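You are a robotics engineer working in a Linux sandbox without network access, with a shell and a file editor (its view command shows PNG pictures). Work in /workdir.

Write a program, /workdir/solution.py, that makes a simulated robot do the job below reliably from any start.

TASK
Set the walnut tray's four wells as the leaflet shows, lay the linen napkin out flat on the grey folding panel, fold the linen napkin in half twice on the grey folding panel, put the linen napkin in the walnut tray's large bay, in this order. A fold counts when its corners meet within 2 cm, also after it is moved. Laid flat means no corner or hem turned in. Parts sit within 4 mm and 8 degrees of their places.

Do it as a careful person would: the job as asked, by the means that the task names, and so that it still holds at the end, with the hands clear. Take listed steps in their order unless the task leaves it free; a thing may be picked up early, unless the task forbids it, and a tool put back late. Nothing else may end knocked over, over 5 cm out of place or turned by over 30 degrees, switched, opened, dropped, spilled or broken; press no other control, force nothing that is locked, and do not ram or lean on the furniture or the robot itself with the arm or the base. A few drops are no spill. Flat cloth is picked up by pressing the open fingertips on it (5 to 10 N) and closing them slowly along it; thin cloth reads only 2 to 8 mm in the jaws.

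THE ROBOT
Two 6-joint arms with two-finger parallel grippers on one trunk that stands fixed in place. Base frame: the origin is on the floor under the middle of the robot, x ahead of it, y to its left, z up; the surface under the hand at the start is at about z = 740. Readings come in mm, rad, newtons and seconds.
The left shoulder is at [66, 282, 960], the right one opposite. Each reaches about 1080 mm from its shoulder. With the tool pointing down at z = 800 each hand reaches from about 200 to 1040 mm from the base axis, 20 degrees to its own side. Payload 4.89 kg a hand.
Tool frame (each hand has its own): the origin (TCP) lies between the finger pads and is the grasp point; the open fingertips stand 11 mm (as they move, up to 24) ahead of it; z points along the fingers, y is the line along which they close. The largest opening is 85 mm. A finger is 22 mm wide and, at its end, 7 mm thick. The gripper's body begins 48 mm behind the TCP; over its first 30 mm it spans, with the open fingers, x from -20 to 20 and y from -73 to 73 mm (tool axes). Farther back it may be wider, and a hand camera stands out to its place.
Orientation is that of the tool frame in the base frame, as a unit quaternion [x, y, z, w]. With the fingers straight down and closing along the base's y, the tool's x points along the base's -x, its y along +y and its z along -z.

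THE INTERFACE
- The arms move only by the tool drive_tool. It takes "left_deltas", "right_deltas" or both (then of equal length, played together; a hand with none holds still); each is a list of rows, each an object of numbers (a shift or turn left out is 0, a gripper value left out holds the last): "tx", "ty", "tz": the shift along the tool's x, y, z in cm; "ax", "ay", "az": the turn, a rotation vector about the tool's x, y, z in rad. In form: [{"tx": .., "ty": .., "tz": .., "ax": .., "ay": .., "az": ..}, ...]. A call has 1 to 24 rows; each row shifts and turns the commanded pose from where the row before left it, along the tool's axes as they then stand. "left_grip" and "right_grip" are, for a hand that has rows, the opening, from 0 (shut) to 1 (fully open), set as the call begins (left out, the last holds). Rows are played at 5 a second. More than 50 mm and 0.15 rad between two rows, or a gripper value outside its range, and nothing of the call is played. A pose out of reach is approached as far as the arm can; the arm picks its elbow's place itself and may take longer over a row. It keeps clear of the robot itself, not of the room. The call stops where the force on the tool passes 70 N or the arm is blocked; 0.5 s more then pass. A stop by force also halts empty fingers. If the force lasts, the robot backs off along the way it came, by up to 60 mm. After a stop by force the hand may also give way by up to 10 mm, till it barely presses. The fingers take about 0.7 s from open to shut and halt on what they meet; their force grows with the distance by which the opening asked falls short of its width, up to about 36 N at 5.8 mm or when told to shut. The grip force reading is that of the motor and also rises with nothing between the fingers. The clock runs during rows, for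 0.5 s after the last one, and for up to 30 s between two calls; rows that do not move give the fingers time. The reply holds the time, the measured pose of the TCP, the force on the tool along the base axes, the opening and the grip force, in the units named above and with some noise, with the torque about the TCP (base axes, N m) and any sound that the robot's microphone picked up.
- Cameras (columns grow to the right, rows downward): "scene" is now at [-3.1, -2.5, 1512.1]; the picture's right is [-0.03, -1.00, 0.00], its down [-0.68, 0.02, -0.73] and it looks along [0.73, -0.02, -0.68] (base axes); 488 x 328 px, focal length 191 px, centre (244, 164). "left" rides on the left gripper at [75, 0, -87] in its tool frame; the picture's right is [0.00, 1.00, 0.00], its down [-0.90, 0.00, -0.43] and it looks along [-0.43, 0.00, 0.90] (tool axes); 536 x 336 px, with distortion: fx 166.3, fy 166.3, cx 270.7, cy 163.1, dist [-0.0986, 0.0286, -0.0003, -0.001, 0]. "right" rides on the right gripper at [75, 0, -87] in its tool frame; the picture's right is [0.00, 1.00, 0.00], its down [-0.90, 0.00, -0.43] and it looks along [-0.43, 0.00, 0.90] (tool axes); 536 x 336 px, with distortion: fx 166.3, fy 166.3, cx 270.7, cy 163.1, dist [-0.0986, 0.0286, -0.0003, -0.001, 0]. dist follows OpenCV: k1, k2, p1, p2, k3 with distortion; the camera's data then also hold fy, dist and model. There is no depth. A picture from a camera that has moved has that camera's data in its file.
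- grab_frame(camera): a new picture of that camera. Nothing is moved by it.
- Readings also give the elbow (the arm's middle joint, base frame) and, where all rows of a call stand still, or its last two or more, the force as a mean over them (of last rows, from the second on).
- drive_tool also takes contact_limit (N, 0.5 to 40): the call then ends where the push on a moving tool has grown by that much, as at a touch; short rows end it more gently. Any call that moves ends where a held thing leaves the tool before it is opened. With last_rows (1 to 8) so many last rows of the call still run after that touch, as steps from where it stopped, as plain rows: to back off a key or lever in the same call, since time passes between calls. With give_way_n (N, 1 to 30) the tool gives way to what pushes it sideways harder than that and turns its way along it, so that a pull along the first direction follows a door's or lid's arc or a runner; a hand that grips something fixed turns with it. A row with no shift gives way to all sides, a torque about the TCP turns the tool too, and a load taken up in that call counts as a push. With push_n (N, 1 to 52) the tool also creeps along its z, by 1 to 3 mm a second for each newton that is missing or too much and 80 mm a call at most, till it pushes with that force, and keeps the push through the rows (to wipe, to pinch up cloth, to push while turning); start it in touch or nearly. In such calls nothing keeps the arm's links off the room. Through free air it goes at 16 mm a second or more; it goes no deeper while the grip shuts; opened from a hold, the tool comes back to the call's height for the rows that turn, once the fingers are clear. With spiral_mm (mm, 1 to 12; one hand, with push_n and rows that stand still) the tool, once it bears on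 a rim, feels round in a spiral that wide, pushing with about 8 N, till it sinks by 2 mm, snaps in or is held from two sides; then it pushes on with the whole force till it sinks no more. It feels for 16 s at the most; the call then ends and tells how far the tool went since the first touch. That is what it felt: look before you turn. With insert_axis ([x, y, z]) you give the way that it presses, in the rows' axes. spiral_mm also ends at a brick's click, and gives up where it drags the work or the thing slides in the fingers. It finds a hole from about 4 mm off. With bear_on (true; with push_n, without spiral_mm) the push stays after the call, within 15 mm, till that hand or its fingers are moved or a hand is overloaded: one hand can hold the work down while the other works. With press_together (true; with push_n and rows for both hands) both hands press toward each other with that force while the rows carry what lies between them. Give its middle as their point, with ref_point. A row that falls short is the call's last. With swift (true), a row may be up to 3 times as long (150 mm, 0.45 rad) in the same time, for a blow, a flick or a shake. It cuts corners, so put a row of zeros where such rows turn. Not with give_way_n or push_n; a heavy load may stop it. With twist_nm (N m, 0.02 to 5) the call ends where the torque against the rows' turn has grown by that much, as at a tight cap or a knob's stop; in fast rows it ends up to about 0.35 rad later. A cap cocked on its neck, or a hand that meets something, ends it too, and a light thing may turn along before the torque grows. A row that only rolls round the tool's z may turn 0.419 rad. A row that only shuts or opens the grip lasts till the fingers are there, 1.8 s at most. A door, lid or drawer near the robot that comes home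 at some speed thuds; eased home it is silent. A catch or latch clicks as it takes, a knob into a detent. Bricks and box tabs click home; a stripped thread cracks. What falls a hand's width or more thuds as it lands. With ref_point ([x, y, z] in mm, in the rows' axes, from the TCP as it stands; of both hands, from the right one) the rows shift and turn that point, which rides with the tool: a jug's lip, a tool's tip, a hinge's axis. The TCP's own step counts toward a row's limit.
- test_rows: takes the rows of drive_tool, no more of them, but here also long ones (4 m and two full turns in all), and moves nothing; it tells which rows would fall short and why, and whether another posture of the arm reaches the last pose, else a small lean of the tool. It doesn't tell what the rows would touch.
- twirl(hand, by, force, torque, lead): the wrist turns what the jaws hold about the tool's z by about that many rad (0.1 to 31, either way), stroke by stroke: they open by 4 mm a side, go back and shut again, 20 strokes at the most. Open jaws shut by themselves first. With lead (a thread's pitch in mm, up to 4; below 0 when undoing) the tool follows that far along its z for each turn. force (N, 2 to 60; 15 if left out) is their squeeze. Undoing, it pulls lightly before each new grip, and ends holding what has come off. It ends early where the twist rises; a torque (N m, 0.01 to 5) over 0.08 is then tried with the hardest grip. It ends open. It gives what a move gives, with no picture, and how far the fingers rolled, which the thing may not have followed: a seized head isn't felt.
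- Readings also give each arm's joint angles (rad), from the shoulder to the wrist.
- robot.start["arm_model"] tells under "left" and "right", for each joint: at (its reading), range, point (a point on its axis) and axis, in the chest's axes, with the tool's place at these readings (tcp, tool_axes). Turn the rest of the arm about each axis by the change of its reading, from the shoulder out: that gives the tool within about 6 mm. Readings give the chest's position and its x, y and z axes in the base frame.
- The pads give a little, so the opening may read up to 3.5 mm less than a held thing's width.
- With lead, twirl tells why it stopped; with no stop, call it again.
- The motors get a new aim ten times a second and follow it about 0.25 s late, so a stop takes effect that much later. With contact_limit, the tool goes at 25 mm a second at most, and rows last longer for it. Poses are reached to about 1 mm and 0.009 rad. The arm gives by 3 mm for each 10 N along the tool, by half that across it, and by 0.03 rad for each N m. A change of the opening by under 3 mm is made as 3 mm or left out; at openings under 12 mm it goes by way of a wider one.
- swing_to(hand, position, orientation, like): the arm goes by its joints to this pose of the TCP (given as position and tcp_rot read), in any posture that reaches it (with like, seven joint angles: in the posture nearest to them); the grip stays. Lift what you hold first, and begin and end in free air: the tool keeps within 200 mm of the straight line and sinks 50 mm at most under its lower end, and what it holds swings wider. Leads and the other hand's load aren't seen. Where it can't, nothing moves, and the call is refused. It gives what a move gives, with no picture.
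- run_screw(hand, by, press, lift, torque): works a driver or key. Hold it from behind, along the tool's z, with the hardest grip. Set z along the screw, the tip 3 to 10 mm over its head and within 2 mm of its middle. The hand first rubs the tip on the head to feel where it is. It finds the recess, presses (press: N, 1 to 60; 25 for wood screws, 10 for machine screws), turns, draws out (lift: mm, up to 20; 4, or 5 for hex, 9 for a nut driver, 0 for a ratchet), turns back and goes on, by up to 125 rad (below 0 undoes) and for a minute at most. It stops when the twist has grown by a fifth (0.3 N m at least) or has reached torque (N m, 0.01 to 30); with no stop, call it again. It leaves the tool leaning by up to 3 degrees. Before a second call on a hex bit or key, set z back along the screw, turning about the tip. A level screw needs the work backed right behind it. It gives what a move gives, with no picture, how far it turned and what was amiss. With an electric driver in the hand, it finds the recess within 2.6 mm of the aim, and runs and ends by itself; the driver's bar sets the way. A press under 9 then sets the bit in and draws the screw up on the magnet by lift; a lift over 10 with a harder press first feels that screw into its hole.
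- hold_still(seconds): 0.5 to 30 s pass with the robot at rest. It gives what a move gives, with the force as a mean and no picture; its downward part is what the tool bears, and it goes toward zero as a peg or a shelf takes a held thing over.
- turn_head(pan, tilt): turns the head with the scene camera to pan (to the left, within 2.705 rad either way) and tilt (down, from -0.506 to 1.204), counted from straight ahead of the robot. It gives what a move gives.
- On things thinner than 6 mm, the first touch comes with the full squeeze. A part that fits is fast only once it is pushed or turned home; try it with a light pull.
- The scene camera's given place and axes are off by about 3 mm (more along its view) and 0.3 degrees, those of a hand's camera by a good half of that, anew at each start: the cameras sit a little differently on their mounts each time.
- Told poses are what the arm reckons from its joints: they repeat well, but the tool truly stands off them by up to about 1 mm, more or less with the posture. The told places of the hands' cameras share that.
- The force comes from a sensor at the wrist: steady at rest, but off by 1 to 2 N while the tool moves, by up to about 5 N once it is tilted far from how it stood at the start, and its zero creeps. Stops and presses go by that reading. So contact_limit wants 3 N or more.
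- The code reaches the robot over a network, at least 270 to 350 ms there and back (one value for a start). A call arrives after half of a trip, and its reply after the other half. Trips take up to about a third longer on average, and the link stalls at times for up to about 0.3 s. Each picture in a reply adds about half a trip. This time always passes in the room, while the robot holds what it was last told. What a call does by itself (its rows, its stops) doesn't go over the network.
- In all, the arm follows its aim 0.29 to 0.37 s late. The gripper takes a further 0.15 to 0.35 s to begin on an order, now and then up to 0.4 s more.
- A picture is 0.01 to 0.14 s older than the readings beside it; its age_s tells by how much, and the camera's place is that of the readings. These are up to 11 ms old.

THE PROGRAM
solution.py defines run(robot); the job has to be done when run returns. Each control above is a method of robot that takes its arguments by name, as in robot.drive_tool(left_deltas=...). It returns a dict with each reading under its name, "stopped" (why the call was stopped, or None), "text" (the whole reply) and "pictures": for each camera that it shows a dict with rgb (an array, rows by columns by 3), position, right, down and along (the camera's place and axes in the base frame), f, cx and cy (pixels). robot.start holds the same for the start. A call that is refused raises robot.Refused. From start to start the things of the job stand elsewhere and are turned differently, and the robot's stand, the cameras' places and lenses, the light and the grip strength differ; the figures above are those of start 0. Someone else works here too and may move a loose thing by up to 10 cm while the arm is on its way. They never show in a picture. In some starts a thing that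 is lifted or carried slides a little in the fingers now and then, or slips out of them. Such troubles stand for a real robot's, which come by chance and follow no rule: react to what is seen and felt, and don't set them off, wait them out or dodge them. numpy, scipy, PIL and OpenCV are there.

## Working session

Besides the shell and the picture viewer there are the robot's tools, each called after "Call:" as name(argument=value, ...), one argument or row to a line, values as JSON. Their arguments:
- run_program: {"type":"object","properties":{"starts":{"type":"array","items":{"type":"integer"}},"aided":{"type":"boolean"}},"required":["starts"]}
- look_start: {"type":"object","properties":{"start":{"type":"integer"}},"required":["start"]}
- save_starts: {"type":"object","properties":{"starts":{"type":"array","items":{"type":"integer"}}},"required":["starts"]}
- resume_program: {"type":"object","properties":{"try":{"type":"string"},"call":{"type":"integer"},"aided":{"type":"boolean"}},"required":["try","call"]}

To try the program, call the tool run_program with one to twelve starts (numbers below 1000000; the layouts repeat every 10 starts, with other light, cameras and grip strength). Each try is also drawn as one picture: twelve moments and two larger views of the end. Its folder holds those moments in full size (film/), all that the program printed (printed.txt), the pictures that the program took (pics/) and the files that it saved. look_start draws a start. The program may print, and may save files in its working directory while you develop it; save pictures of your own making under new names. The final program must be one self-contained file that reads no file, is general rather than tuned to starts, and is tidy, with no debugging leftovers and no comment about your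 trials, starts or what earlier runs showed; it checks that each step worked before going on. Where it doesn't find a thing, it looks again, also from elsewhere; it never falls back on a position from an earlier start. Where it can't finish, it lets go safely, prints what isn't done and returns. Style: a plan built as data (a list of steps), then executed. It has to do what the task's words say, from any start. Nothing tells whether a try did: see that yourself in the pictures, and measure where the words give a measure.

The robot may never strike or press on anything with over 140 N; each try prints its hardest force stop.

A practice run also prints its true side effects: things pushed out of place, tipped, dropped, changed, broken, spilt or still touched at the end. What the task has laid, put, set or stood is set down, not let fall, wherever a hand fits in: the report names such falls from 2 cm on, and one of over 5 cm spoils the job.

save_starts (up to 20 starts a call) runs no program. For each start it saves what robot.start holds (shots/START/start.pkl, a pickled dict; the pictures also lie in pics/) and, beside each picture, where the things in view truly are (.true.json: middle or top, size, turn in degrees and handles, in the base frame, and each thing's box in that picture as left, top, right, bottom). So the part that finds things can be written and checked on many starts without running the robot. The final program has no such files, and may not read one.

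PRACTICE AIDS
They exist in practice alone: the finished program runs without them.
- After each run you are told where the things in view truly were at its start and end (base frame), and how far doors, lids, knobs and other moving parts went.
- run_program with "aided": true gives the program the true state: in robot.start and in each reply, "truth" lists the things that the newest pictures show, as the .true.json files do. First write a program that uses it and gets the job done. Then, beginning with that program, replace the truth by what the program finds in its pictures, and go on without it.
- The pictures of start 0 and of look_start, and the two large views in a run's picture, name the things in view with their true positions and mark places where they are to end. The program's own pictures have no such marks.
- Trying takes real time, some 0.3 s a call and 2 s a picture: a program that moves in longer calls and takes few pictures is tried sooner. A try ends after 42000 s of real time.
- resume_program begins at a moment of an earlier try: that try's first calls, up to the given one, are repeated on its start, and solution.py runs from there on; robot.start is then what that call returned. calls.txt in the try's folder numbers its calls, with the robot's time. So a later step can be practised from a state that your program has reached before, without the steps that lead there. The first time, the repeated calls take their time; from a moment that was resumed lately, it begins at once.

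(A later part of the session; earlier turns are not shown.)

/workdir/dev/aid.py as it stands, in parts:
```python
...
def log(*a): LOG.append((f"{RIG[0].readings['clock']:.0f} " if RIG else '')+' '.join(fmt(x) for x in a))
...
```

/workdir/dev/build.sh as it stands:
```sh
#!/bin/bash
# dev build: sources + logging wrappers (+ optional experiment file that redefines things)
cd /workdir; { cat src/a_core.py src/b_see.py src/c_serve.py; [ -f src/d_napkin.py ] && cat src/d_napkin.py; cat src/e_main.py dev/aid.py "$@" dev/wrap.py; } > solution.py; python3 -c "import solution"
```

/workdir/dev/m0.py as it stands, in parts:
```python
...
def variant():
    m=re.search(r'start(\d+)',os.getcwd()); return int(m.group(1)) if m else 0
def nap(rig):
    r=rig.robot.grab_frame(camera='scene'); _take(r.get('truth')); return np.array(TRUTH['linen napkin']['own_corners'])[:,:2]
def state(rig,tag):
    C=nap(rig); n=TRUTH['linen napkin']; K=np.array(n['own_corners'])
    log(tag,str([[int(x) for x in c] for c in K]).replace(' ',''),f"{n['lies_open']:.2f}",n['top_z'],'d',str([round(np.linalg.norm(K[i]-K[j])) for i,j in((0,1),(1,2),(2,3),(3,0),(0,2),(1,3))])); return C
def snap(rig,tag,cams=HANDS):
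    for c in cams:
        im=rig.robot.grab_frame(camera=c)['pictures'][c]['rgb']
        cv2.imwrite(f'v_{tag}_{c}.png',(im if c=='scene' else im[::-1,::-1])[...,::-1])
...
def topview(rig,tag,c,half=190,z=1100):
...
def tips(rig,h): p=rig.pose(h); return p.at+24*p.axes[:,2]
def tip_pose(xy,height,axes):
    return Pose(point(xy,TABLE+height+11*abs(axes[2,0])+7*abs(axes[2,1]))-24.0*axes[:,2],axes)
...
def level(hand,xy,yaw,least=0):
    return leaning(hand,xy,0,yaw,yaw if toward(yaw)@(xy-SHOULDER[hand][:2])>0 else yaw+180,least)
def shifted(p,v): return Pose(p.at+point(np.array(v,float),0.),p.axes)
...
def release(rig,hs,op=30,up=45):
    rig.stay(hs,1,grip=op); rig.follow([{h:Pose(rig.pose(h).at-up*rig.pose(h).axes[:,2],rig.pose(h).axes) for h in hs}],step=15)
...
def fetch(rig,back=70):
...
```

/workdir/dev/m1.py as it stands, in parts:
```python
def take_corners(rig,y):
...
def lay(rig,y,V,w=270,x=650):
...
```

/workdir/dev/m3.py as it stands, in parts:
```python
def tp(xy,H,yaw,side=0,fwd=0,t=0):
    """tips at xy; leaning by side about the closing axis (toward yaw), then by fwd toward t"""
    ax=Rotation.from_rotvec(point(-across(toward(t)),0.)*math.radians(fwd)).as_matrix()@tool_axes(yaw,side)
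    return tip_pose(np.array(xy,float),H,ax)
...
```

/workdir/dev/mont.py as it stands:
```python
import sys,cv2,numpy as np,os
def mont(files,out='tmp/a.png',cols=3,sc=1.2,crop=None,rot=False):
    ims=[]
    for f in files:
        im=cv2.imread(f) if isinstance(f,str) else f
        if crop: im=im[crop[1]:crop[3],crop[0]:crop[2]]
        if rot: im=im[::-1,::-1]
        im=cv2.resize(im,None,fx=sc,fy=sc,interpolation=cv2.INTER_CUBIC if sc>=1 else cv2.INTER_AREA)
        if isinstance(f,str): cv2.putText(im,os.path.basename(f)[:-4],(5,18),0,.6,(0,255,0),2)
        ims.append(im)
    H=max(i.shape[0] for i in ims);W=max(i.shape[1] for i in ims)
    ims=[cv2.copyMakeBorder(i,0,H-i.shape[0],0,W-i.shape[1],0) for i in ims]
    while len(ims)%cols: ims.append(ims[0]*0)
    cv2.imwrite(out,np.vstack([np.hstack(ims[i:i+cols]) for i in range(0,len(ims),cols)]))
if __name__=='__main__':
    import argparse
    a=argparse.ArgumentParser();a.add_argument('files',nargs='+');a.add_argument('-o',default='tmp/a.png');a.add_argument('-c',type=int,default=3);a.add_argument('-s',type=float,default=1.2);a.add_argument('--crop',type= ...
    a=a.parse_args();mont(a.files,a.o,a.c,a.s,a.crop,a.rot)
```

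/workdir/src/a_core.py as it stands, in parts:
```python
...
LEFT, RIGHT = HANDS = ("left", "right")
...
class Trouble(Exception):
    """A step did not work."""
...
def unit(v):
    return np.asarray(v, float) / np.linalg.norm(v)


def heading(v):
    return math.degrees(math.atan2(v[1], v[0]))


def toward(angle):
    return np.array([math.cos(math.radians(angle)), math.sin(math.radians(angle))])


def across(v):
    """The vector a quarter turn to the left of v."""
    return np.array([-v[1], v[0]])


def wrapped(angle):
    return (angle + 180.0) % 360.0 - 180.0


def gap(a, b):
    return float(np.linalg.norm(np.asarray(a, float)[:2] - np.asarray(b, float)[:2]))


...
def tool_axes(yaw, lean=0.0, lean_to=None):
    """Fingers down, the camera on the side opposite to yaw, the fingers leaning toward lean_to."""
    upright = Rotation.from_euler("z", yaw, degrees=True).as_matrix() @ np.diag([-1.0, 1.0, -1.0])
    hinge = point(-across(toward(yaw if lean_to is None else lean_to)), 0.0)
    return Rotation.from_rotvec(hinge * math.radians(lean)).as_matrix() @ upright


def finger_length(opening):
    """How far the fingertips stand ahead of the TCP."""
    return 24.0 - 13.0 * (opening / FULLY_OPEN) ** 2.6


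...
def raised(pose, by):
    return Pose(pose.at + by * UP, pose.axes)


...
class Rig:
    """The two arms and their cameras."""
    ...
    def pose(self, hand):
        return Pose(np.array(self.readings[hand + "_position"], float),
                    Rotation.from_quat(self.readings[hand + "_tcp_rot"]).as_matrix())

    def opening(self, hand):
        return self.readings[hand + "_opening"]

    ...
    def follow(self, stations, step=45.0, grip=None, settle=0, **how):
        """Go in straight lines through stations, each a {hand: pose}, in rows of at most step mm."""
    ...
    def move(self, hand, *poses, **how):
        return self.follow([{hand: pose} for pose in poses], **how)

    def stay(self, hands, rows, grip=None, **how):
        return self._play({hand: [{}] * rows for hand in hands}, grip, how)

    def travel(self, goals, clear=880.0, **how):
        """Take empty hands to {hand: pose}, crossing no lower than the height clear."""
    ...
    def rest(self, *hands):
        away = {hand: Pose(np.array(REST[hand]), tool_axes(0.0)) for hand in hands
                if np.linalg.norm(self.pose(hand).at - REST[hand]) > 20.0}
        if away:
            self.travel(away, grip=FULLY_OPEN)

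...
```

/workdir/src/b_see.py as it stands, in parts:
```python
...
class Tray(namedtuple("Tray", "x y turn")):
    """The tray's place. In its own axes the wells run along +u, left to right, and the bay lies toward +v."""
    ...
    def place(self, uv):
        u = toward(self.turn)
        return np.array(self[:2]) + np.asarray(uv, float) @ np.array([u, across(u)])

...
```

```bash
cd /workdir; for s in 240 244 250 254 260 264 270 274 280 284 290 294; do echo == $s; grep -v 'pic#\|pinch ->\|quad' runs/028_start$s/log.txt | sed -n '/ b4 /,$p' | grep -v ' hang \| over \| pinched ' | cut -c1-150; done
```

```text
== 240
126 b4 [[943,-114,743],[640,-128,746],[614,-97,753],[917,-110,741]] 0.52 756.0 d [303, 41, 304, 26, 330, 278]
143 pinch 60 20 0 (3.5 88.0) dz (-5.3 -7.2) (0.5 -39.2) drawn [[-25,-1],[29,12],[12,35],[-22,-4]] 766.0
== 244
121 b4 [[933,-117,748],[625,-116,744],[618,-112,753],[923,-109,741]] 0.51 753.0 d [308, 12, 305, 15, 315, 298]
138 pinch 60 20 0 (2.7 3.1) dz (-5.0 -4.5) (0.8 1.7) drawn [[-25,1],[30,1],[30,0],[-23,0]] 770.0
145 2.3 2.7 (-0.1 -5.4 -0.1)
164 c4 [[794,-117,754],[779,-118,744],[797,-113,741],[792,-107,748]] 0.25 770.0 d [18, 19, 10, 12, 14, 17]
180 pinch 50 20 0 (2.7) dz (-5.6) (-1.5) drawn [[-11,17],[-7,8],[-12,17],[-7,10]] 778.0
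186 2.7
207 d4 [[731,-543,765],[727,-522,753],[739,-535,748],[737,-537,749]] 0.25 775.0 d [25, 18, 3, 18, 20, 18]
== 250
121 b4 [[937,-116,744],[629,-115,746],[618,-113,755],[922,-121,742]] 0.51 755.0 d [308, 14, 304, 16, 319, 293]
139 pinch 36 20 0 (2.4 3.2) dz (-0.9 -1.2) (1.6 0.9) drawn [[-16,8],[24,2],[25,4],[-4,12]] 757.0
147 2.4 2.0
150 down [[658,-108,763],[650,-114,746],[639,-111,754],[658,-110,762]] 0.24 787.0 d [20, 14, 21, 2, 21, 18]
150 tips (660.9 -95.1 758.7)
164 c4 [[646,-107,759],[650,-114,745],[635,-111,751],[648,-113,748]] 0.25 773.0 d [16, 16, 13, 13, 14, 4]
178 pinch 50 20 0 (3.2) dz (-5.2) (-2.3) drawn [[1,13],[4,9],[19,25],[21,-3]] 779.0
184 2.8
203 d4 [[811,-538,752],[817,-510,748],[813,-514,748],[827,-516,752]] 0.24 774.0 d [29, 6, 15, 27, 24, 12]
== 254
118 b4 [[935,-118,749],[627,-115,746],[619,-111,754],[924,-110,741]] 0.51 754.0 d [308, 12, 305, 16, 316, 297]
136 pinch 48 20 0 (6.4 3.6) dz (-2.1 -3.0) (0.9 1.1) drawn [[-21,2],[31,-20],[30,-18],[-8,1]] 765.0
143 2.8 3.2
147 down [[667,-130,757],[656,-135,746],[647,-130,754],[677,-114,755]] 0.23 774.0 d [16, 13, 34, 19, 20, 31]
147 tips (665.5 -116.0 758.2)
159 c4 [[664,-129,756],[654,-135,743],[644,-130,751],[675,-120,759]] 0.24 759.0 d [17, 14, 34, 15, 21, 30]
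175 pinch 50 20 0 (4.8) dz (-7.5) (-1.8) drawn [[-18,11],[11,5],[21,10],[-20,1]] 778.0
180 4.4
199 d4 [[861,-533,748],[858,-505,752],[847,-507,750],[854,-532,755]] 0.21 781.0 d [28, 11, 26, 10, 30, 27]
== 260
126 b4 [[934,-117,743],[626,-116,744],[617,-112,752],[923,-111,741]] 0.50 752.0 d [308, 13, 306, 13, 317, 297]
139 pinch 50 24 0 (8.7) dz (-2.3) (1.6) drawn [[-19,1],[18,5],[16,5],[-15,2]] 769.0
145 8.7
161 c4 [[824,-86,749],[790,-107,747],[738,-3,741],[890,11,755]] 0.26 780.0 d [40, 116, 153, 117, 120, 155]
174 pinch 50 20 0 (2.5) dz (-5.5) (-1.6) drawn [[22,-2],[21,-7],[21,-7],[23,-36]] 777.0
180 2.1
202 d4 [[821,-361,762],[867,-217,751],[771,-313,763],[732,-520,748]] 0.31 786.0 d [152, 136, 211, 183, 69, 332]
== 264
127 b4 [[935,-118,748],[629,-116,744],[622,-115,754],[926,-109,741]] 0.51 754.0 d [306, 12, 304, 15, 313, 297]
144 pinch 66 24 0 (73.3) dz (-6.7) (-32.9) drawn [[-32,0],[33,2],[31,3],[-28,1]] 772.0
== 270
119 b4 [[934,-118,744],[627,-115,744],[618,-109,754],[925,-111,741]] 0.51 754.0 d [307, 15, 307, 12, 316, 298]
134 pinch 60 20 0 (2.4 5.9) dz (-5.0 -5.2) (0.5 1.4) drawn [[-24,4],[36,-4],[35,-6],[-23,5]] 769.0
141 2.4 3.2 (-0.5 -0.2 -0.5)
158 c4 [[799,-113,757],[771,-119,751],[794,-110,741],[798,-101,751]] 0.25 767.0 d [29, 27, 14, 13, 17, 32]
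173 pinch 50 20 0 (4.1) dz (-6.6) (-2.1) drawn [[-10,6],[27,16],[-3,14],[-12,6]] 770.0
178 3.5
197 d4 [[745,-530,758],[790,-302,741],[754,-519,751],[755,-521,751]] 0.28 784.0 d [233, 220, 2, 15, 16, 222]
== 274
117 b4 [[936,-116,748],[629,-116,745],[620,-113,752],[925,-109,741]] 0.50 755.0 d [307, 12, 305, 15, 316, 296]
134 pinch 60 20 0 (50.8 78.8) dz (-6.5 -6.0) (-10.9 -35.3) drawn [[-29,0],[35,-3],[32,-3],[-26,0]] 767.0
== 280
119 b4 [[936,-116,744],[627,-115,743],[620,-114,751],[926,-108,741]] 0.51 752.0 d [309, 11, 306, 13, 316, 299]
135 pinch 36 20 0 (4.7 4.0) dz (-0.3 -0.8) (1.7 1.6) drawn [[-14,2],[20,-4],[19,-2],[-4,3]] 756.0
144 2.5 2.5
148 down [[656,-120,758],[641,-118,743],[633,-116,751],[660,-114,753]] 0.24 770.0 d [21, 11, 27, 9, 24, 22]
148 tips (655.5 -100.4 758.6)
162 c4 [[634,-118,761],[640,-118,743],[631,-116,750],[657,-111,761]] 0.24 762.0 d [19, 12, 29, 24, 12, 26]
175 pinch 50 20 0 (3.1) dz (-4.2) (-1.7) drawn [[17,13],[13,14],[13,18],[-7,7]] 770.0
181 2.8
203 d4 [[689,-517,757],[709,-500,749],[693,-499,749],[697,-515,769]] 0.27 769.0 d [27, 16, 26, 15, 20, 28]
== 284
113 b4 [[935,-116,748],[628,-116,745],[618,-113,751],[925,-107,741]] 0.51 753.0 d [307, 12, 307, 15, 317, 297]
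131 pinch 48 20 0 (6.3 6.3) dz (-2.7 -2.6) (0.9 1.5) drawn [[-19,11],[26,-7],[26,-6],[-6,0]] 763.0
138 2.8 2.1
142 down [[652,-106,769],[653,-123,745],[642,-120,751],[746,-33,758]] 0.24 772.0 d [29, 13, 136, 120, 25, 130]
142 tips (661.1 -104.5 758.2)
153 c4 [[642,-105,764],[652,-123,744],[639,-120,747],[747,-34,756]] 0.24 771.0 d [29, 14, 138, 127, 23, 131]
165 pinch 50 20 0 (2.4) dz (-5.0) (-1.9) drawn [[7,6],[11,15],[16,17],[-6,-14]] 771.0
171 2.4
191 d4 [[728,-513,773],[740,-523,749],[727,-523,749],[890,-330,758]] 0.25 789.0 d [29, 13, 253, 245, 26, 245]
== 290
117 b4 [[936,-117,743],[628,-115,745],[622,-114,754],[925,-110,741]] 0.51 754.0 d [308, 11, 303, 13, 314, 297]
130 pinch 50 24 0 (9.6) dz (-2.0) (1.8) drawn [[-16,3],[18,3],[18,4],[-14,2]] 768.0
136 9.2
152 c4 [[824,-85,758],[776,-90,741],[723,-56,744],[888,-5,742]] 0.26 779.0 d [51, 63, 173, 104, 106, 141]
166 pinch 50 20 0 (0.0) dz (-6.0) (-2.9) drawn [[3,-1],[-1,0],[0,0],[7,-2]] 778.0
== 294
113 b4 [[933,-118,748],[625,-115,743],[617,-112,751],[924,-110,741]] 0.51 753.0 d [308, 12, 307, 14, 316, 299]
129 pinch 66 24 0 (88.1) dz (-8.8) (-38.3) drawn [[-27,2],[29,1],[29,2],[-26,2]] 764.0
```

```bash
cd /workdir; python3 dev/mont.py runs/028_start{244,250,254,270,280,284}/v_{b4,c4,d4}_top.png -c 6 -s 0.65
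```

```text
(no output)
```

View /workdir/tmp/a.png

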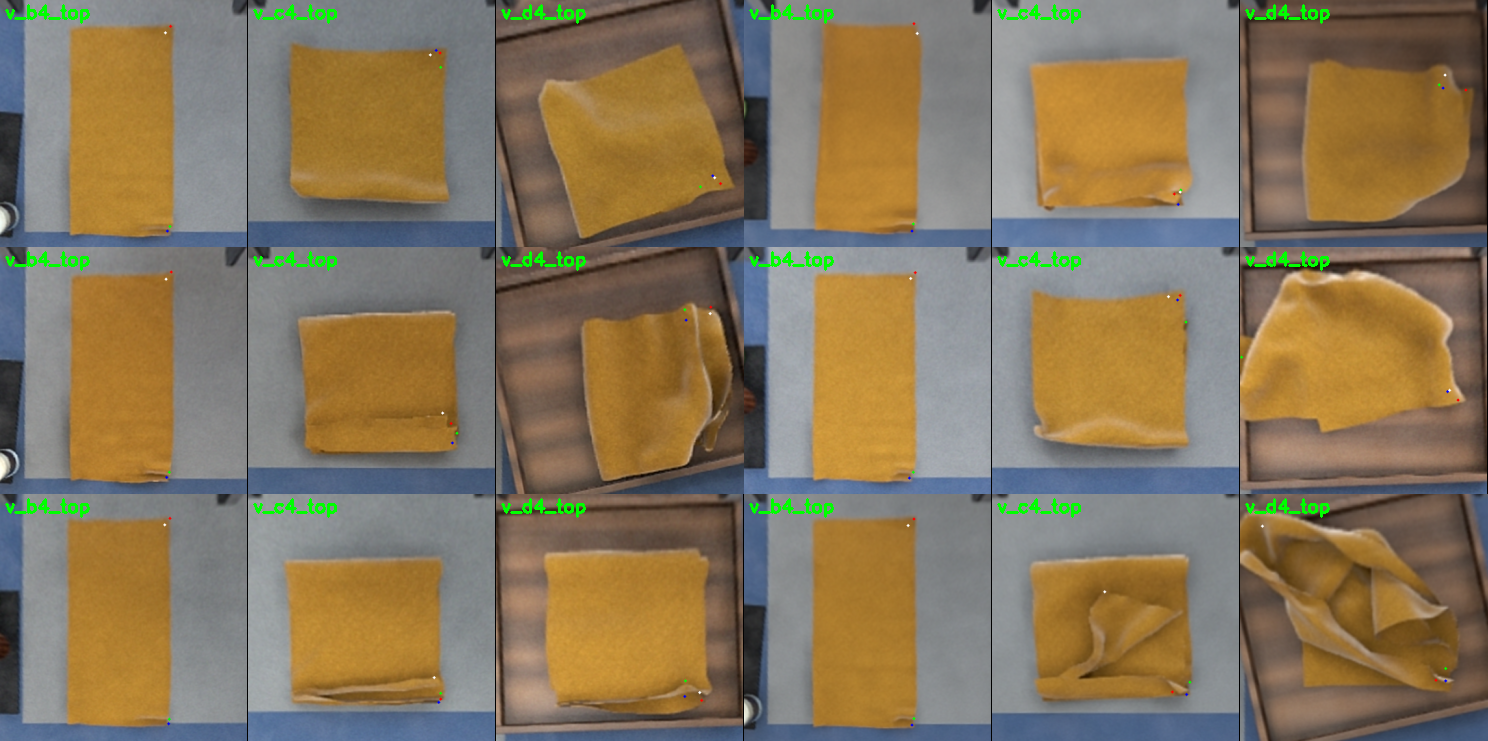

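```bash
cd /workdir
for s in 244 270 240; do echo == $s; grep -v 'pic#\|pinch ->\|quad' runs/028_start$s/log.txt | sed -n '/ a3 /,/ c4 /p' | cut -c1-150; done; for s in 200 204 210 214 220 230; do echo == $s; grep -v 'pic#\|pinch ->\|quad' runs/027_start$s/log.txt | sed -n '/ c4 /,$p' | cut -c1-130; done; python3 dev/mont.py runs/028_start{244,270}/v_c{0_left,0_right,1_right}.png -c 3 -s 1.0 --crop 60 0 476 336
```

```text
== 244
80 a3 [[937,-241,747],[638,-233,743],[636,76,741],[935,66,741]] 0.97 754.0 d [299, 309, 299, 307, 437, 421]
98 pinch 56 9 0 (2.0 2.0) dz (-3.9 -3.9) (0.5 0.6) drawn [[6,26],[-3,24],[-5,-26],[4,-25]] 767.0
105 hang [[931,-233,759],[626,-235,761],[621,-230,761],[923,-227,764]] 0.09 918.0 d [305, 7, 302, 11, 310, 297]
121 b4 [[933,-117,748],[625,-116,744],[618,-112,753],[923,-109,741]] 0.51 753.0 d [308, 12, 305, 15, 315, 298]
138 pinch 60 20 0 (2.7 3.1) dz (-5.0 -4.5) (0.8 1.7) drawn [[-25,1],[30,1],[30,0],[-23,0]] 770.0
145 hang [[919,-117,767],[895,-117,769],[887,-109,756],[915,-104,767]] 0.06 917.0 d [24, 17, 30, 14, 35, 24]
145 2.3 2.7 (-0.1 -5.4 -0.1)
164 c4 [[794,-117,754],[779,-118,744],[797,-113,741],[792,-107,748]] 0.25 770.0 d [18, 19, 10, 12, 14, 17]
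== 270
79 a3 [[937,-245,744],[635,-232,744],[635,74,741],[936,62,741]] 0.97 753.0 d [302, 306, 301, 307, 439, 421]
96 pinch 56 9 0 (1.9 2.4) dz (-3.8 -3.8) (0.6 1.0) drawn [[3,26],[-1,24],[-7,-28],[1,-25]] 766.0
103 hang [[935,-232,760],[630,-236,763],[621,-224,759],[927,-227,764]] 0.08 916.0 d [305, 16, 306, 10, 314, 297]
119 b4 [[934,-118,744],[627,-115,744],[618,-109,754],[925,-111,741]] 0.51 754.0 d [307, 15, 307, 12, 316, 298]
134 pinch 60 20 0 (2.4 5.9) dz (-5.0 -5.2) (0.5 1.4) drawn [[-24,4],[36,-4],[35,-6],[-23,5]] 769.0
141 hang [[909,-111,762],[897,-120,778],[891,-112,764],[906,-98,760]] 0.05 919.0 d [22, 17, 21, 13, 18, 30]
141 2.4 3.2 (-0.5 -0.2 -0.5)
158 c4 [[799,-113,757],[771,-119,751],[794,-110,741],[798,-101,751]] 0.25 767.0 d [29, 27, 14, 13, 17, 32]
== 240
86 a3 [[920,-263,744],[633,-222,747],[629,68,741],[935,42,741]] 0.92 759.0 d [290, 290, 307, 305, 441, 401]
103 pinch 56 9 0 (1.9 3.2) dz (-4.2 -4.5) (0.3 0.4) drawn [[14,26],[-2,4],[0,-30],[1,-23]] 767.0
111 hang [[941,-240,762],[643,-241,755],[613,-228,775],[920,-232,764]] 0.11 917.0 d [298, 38, 307, 23, 328, 277]
126 b4 [[943,-114,743],[640,-128,746],[614,-97,753],[917,-110,741]] 0.52 756.0 d [303, 41, 304, 26, 330, 278]
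143 pinch 60 20 0 (3.5 88.0) dz (-5.3 -7.2) (0.5 -39.2) drawn [[-25,-1],[29,12],[12,35],[-22,-4]] 766.0
== 200
163 c4 [[836,-71,741],[727,-78,742],[815,-32,748],[810,-43,751]] 0.28 773.0 d [109, 99, 12, 39, 45, 91]
177 pinch 44 20 0 (8.4) dz (-4.4) (-1.9) drawn [[1,-5],[1,-5],[5,-12],[5,-15]] 782.0
182 hang [[842,-118,803],[753,-168,745],[809,-115,760],[809,-108,788]] 0.08 935.0 d [117, 79, 29, 38, 54, 93]
182 2.4
202 d4 [[866,-405,748],[777,-326,754],[826,-355,757],[827,-381,755]] 0.29 781.0 d [119, 57, 26, 46, 65, 74]
== 204
163 c4 [[853,-78,741],[790,-63,741],[820,-47,744],[833,-58,741]] 0.28 770.0 d [65, 34, 17, 28, 45, 43]
175 pinch 44 20 0 (2.4) dz (-5.4) (-2.8) drawn [[6,-18],[5,-15],[5,-15],[6,-18]] 772.0
180 hang [[821,-174,776],[791,-139,772],[818,-125,765],[800,-128,774]] 0.10 933.0 d [46, 31, 20, 51, 50, 14]
180 2.4
198 d4 [[868,-364,748],[822,-350,748],[837,-349,759],[824,-357,753]] 0.26 782.0 d [48, 19, 16, 45, 36, 9]
== 210
168 c4 [[815,-68,741],[786,-53,740],[799,-38,746],[800,-43,747]] 0.26 777.0 d [33, 21, 5, 30, 34, 19]
183 pinch 56 20 0 (8.4) dz (-7.7) (-1.9) drawn [[3,-18],[4,-18],[4,-19],[4,-20]] 770.0
188 hang [[818,-147,803],[795,-127,795],[810,-115,787],[814,-117,798]] 0.08 938.0 d [32, 21, 12, 31, 37, 22]
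188 3.5
206 d4 [[840,-401,748],[820,-384,748],[837,-373,753],[839,-379,753]] 0.24 782.0 d [26, 21, 6, 23, 29, 20]
== 214
165 c4 [[833,-63,741],[821,-54,741],[799,-27,747],[818,-52,744]] 0.27 765.0 d [15, 35, 32, 19, 50, 5]
179 pinch 56 20 0 (3.1) dz (-8.1) (-1.5) drawn [[-1,-16],[-1,-17],[8,-30],[6,-32]] 777.0
184 hang [[820,-137,783],[810,-130,788],[810,-106,789],[827,-112,816]] 0.08 940.0 d [13, 24, 32, 42, 33, 37]
184 2.7
202 d4 [[837,-369,748],[830,-377,749],[832,-373,758],[847,-388,756]] 0.23 780.0 d [11, 10, 21, 23, 12, 21]
== 220
182 c4 [[808,-39,741],[806,-45,741],[838,-23,751],[836,-41,747]] 0.26 767.0 d [6, 40, 19, 29, 35, 31]
204 pinch 44 20 6 (3.5) dz (-4.9) (-2.1) drawn [[3,-15],[3,-15],[3,-15],[3,-16]] 768.0
209 hang [[825,-118,787],[820,-116,797],[829,-87,775],[828,-91,796]] 0.07 933.0 d [11, 37, 21, 29, 33, 26]
209 3.5
226 d4 [[831,-378,748],[839,-376,747],[851,-366,760],[847,-386,755]] 0.26 771.0 d [8, 20, 21, 19, 26, 15]
== 230
195 c4 [[864,-103,741],[825,-67,741],[812,-39,746],[820,-55,746]] 0.28 772.0 d [53, 31, 18, 65, 83, 14]
222 pinch 56 20 6 (5.9) dz (-6.7) (-1.2) drawn [[-1,-11],[-1,-15],[1,-20],[1,-22]] 782.0
227 hang [[844,-137,810],[827,-137,803],[814,-122,786],[816,-123,802]] 0.09 950.0 d [18, 26, 16, 32, 41, 18]
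227 4.0
245 d4 [[859,-416,748],[833,-390,748],[820,-374,758],[823,-389,758]] 0.26 778.0 d [37, 23, 15, 46, 58, 14]
```

View /workdir/tmp/a.png

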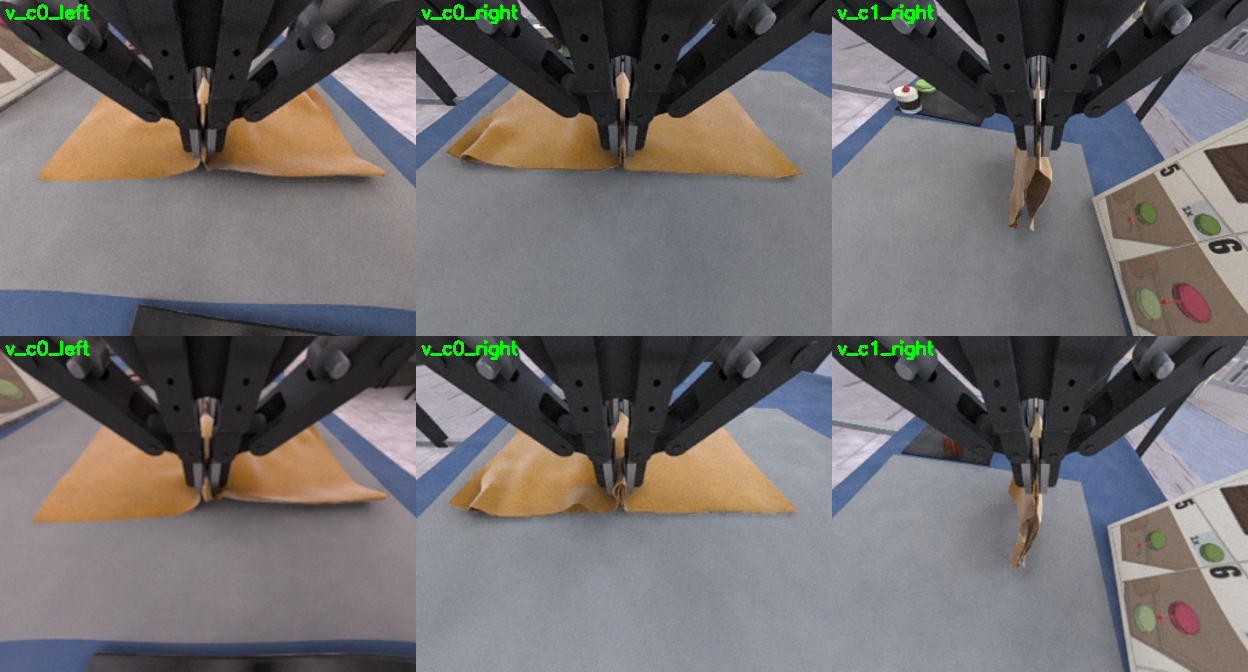

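```bash
cd /workdir; cat > dev/m4.py <<'E'

def rel(rig,tag):
    nap(rig); n=TRUTH['linen napkin']; K=np.array(n['own_corners']); o=REF[0]; m=K[[0,2,3]].mean(0); r=K-m
    log(tag,'DABC out/side/z',str([[int(round(p[:2]@o)),int(round(p[:2]@across(o))),int(k[2]-740)] for p,k in zip(r,K)]).replace(' ',''),'top',n['top_z']-740,'max',round(max(np.linalg.norm(a-b) for a in K for b in K)),'2d',round(max(gap(a,b) for a in K for b in K)))
    return K
REF=[np.array([-1.,0])]
def pinch(rig,poses,op=36,F=7,slow=0,tag=None):
    hs=list(poses)
    rig.travel({h:raised(p,35) for h,p in poses.items()},grip=op,clear=830)
    rig.follow([{h:raised(p,5) for h,p in poses.items()}],step=20)
    if tag: K0=nap(rig)
    rig.stay(hs,6,push_n=F); z=[rig.pose(h).at[2]-poses[h].at[2] for h in hs]
    if F>12: rig.stay(hs,1,grip=16,push_n=F); rig.stay(hs,2,push_n=6); rig.stay(hs,1,grip=0)
    else: rig.stay(hs,3,grip=0,push_n=F)
    rig.stay(hs,1)
    log('pinch',op,F,[rig.opening(h) for h in hs],'dz',z,[rig.pose(h).at[2]-poses[h].at[2] for h in hs],*(['drawn',str((nap(rig)-K0).astype(int).tolist()).replace(' ',''),TRUTH['linen napkin']['top_z']] if tag else []))
    return all(.7<rig.opening(h)<14 for h in hs)
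def fold1x(rig,C,yk,op=56,F=9,bias=-2.5):
    D,A,B,Cc=C; N,Fa=(A+B)/2,(D+Cc)/2; u=unit(Fa-N); t=heading(u); sl,sr=10,17; N=N+bias*across(u); Fa=Fa+bias*across(u)
    if not pinch(rig,{LEFT:tp(N+18*u,0,t,sl),RIGHT:tp(Fa-9*u,0,t,sr)},op,F,0,1): raise Trouble('pinch')
    L,R=(tips(rig,h)[:2] for h in HANDS); w=gap(L,R); h=153-(op-20)/2; x=640+18
    at=lambda y,H:{LEFT:tp((x,y),H,0,sl),RIGHT:tp((x+w,y),H,0,sr+3*(H<150))}
    rig.follow([{LEFT:tp(L,H,t,sl),RIGHT:tp(R,H,t,sr)} for H in(25,h+22)]+[at(yk-260,h+22)],step=18,settle=6)
    rig.follow([at(yk+s,H) for s,H in((-245,h+10),(-135,h-26),(-85,h-75),(-35,20),(-15,4))],step=14)
    release(rig,HANDS,30)
def fold2m(rig,Q,op,F,pull,lean):
    R0,L0=(Q[0]+Q[1])/2,(Q[2]+Q[3])/2; u=unit(L0-R0); t=heading(u)-90; s=13
    if not pinch(rig,{LEFT:tp(L0-20*u,0,t-90,s),RIGHT:tp(R0+20*u,0,t+90,s)},op,F,0,1): raise Trouble('pinch')
    snap(rig,'c0'); L,R=(tips(rig,h)[:2] for h in HANDS); w=gap(L,R)+pull; m=(L+R)/2; h=155-(op-20)/2
    at=lambda x,H,f=0:{LEFT:tp((x,m[1]+w/2),H,-90,s,-f*lean),RIGHT:tp((x,m[1]-w/2),H,90,s,-f*lean)}
    rig.follow([at(m[0],25),at(m[0],h+28),at(540,h+28)],step=18,settle=6); rel(rig,'hang')
    rig.follow([at(775+x,H,f) for x,H,f in((-225,h+14,0),(-120,h-26,.1),(-70,h-75,.5),(-25,20,1),(0,7,1))],step=14); rel(rig,'down')
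    release(rig,HANDS,20)
def iron(rig,Q,floor=0):
    o=REF[0]; a,b=sorted(Q,key=lambda q:q@o)[:2]; m=(a+b)/2+12*o; yaw=min((heading(o),heading(-o)),key=lambda y:abs(wrapped(y)))
    for op,s in((60,-25),(60,25)):
        p=level(RIGHT,m+s*across(o),yaw); p=raised(p,floor-24+finger_length(op))
        rig.travel({RIGHT:raised(p,40)},grip=op,clear=810); rig.move(RIGHT,raised(p,10),step=10); rig.stay([RIGHT],5,push_n=7); rig.move(RIGHT,raised(p,40),step=20)
    rel(rig,'ironed')
def nudge(rig,Q,F,floor=0):
    C=nap(rig); d=(C[[0,2,3]].max(0)+C[[0,2,3]].min(0))/2-C[1]; p=C[1]+45*unit(Q.mean(0)-C[1]); log('want',d@REF[0],d@across(REF[0]))
    P=raised(level(RIGHT,p,0),floor); rig.travel({RIGHT:raised(P,40)},grip=0,clear=810); rig.move(RIGHT,raised(P,14),step=12); rig.stay([RIGHT],6,push_n=F)
    rig.move(RIGHT,shifted(rig.pose(RIGHT),d),step=5,push_n=F); rig.move(RIGHT,raised(rig.pose(RIGHT),40),step=15); rel(rig,'nudged')
def transfer3(rig,Q,op,F,lean):
    t=TRUTH['walnut tray']; tray=Tray(*t['centre'][:2],t['yaw']); bay=tray.place(Tray.BAY_MIDDLE)
    go=wrapped(min((tray.turn+180*k for k in range(2)),key=lambda a:abs(wrapped(a+120))))
    out=-across(unit(Q[3]-Q[0])); p=(Q[0]+Q[3])/2
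    ramp=((-160,175,0),(-140,150,0),(-45,110,.1),(0,66,.5),(42,22,1),(62,7,1)); side=90; yaw=heading(out)+side
    if not pinch(rig,{RIGHT:raised(tip_pose(p-(op/2-5)*out,0,tool_axes(yaw,heading((op,4.5)),heading(-out))),3)},op,F,0,1): raise Trouble('p')
    snap(rig,'d0',[RIGHT]); m=tips(rig,RIGHT)[:2]; d=toward(go); y1=go+side; rel(rig,'pinched')
    P=lambda xy,H,yaw,f=0: tp(xy,H,yaw,0,-f*lean,go); H0=ramp[0][1]+7
    rig.move(RIGHT,P(m,15,yaw),P(m-15*out,H0/2,yaw),P(m-H0/3*out,H0,yaw),step=18,settle=3); snap(rig,'d1',[RIGHT]); rel(rig,'hang')
    rig.move(RIGHT,P(bay+ramp[0][0]*d,H0,y1),step=25,settle=4); REF[0]=-d
    rig.move(RIGHT,*[P(bay+u*d,H+7,y1,f) for u,H,f in ramp[1:]],step=14); rel(rig,'down'); release(rig,[RIGHT],20)
    return bay
def run(robot):
    rig=Rig(robot); py=TRUTH['grey folding panel']['top'][1]; y=py+25; V=variant()//10; L=variant()%10==4
    fetch(rig,35); take_corners(rig,y); lay(rig,y,9); state(rig,'a3'); yk=min(py+198,15)
    fold1x(rig,nap(rig),yk); Q=topview(rig,'b4',(790,yk-75))
    fold2m(rig,Q,[50,60,70][V%3],[16,21][L],4,30); Q=topview(rig,'c4',(720,yk-75),130,1000); rel(rig,'FOLD'); rig.rest(LEFT)
    if V%2: iron(rig,Q)
    nudge(rig,Q,[6,10][L]); Q=topview(rig,'c5',(720,yk-75),130,1000)
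    bay=transfer3(rig,Q,[44,56][V//3%2],[16,21][L],35); Q=topview(rig,'d4',bay,130,1000); rel(rig,'TRAY')
    if V%2: iron(rig,Q,7)
    nudge(rig,Q,[6,10][L],7); topview(rig,'d5',bay,130,1000)
E
dev/build.sh dev/m0.py dev/m1.py dev/m2.py dev/m3.py dev/m4.py; for s in 300 314; do V=$s python3 dev/mock.py 0; tail -1 tmp/m_start$s/log.txt | cut -c1-80; done
```

```text
0 calls 103 t 268
267    quad ((851.0 -505.3) (701.0 -505.3) (701.0 -355.3) (851.0 -355.3))
0 calls 119 t 296
295    quad ((851.0 -505.3) (701.0 -505.3) (701.0 -355.3) (851.0 -355.3))
```

```bash
cd /workdir; sed -i "s/lay(rig,y,9); state(rig,'a3'); yk/lay(rig,y,9); topview(rig,'a3',(785,y)); yk/" dev/m4.py; dev/build.sh dev/m0.py dev/m1.py dev/m2.py dev/m3.py dev/m4.py; V=314 python3 dev/mock.py 0
```

```text
0 calls 122 t 302
```

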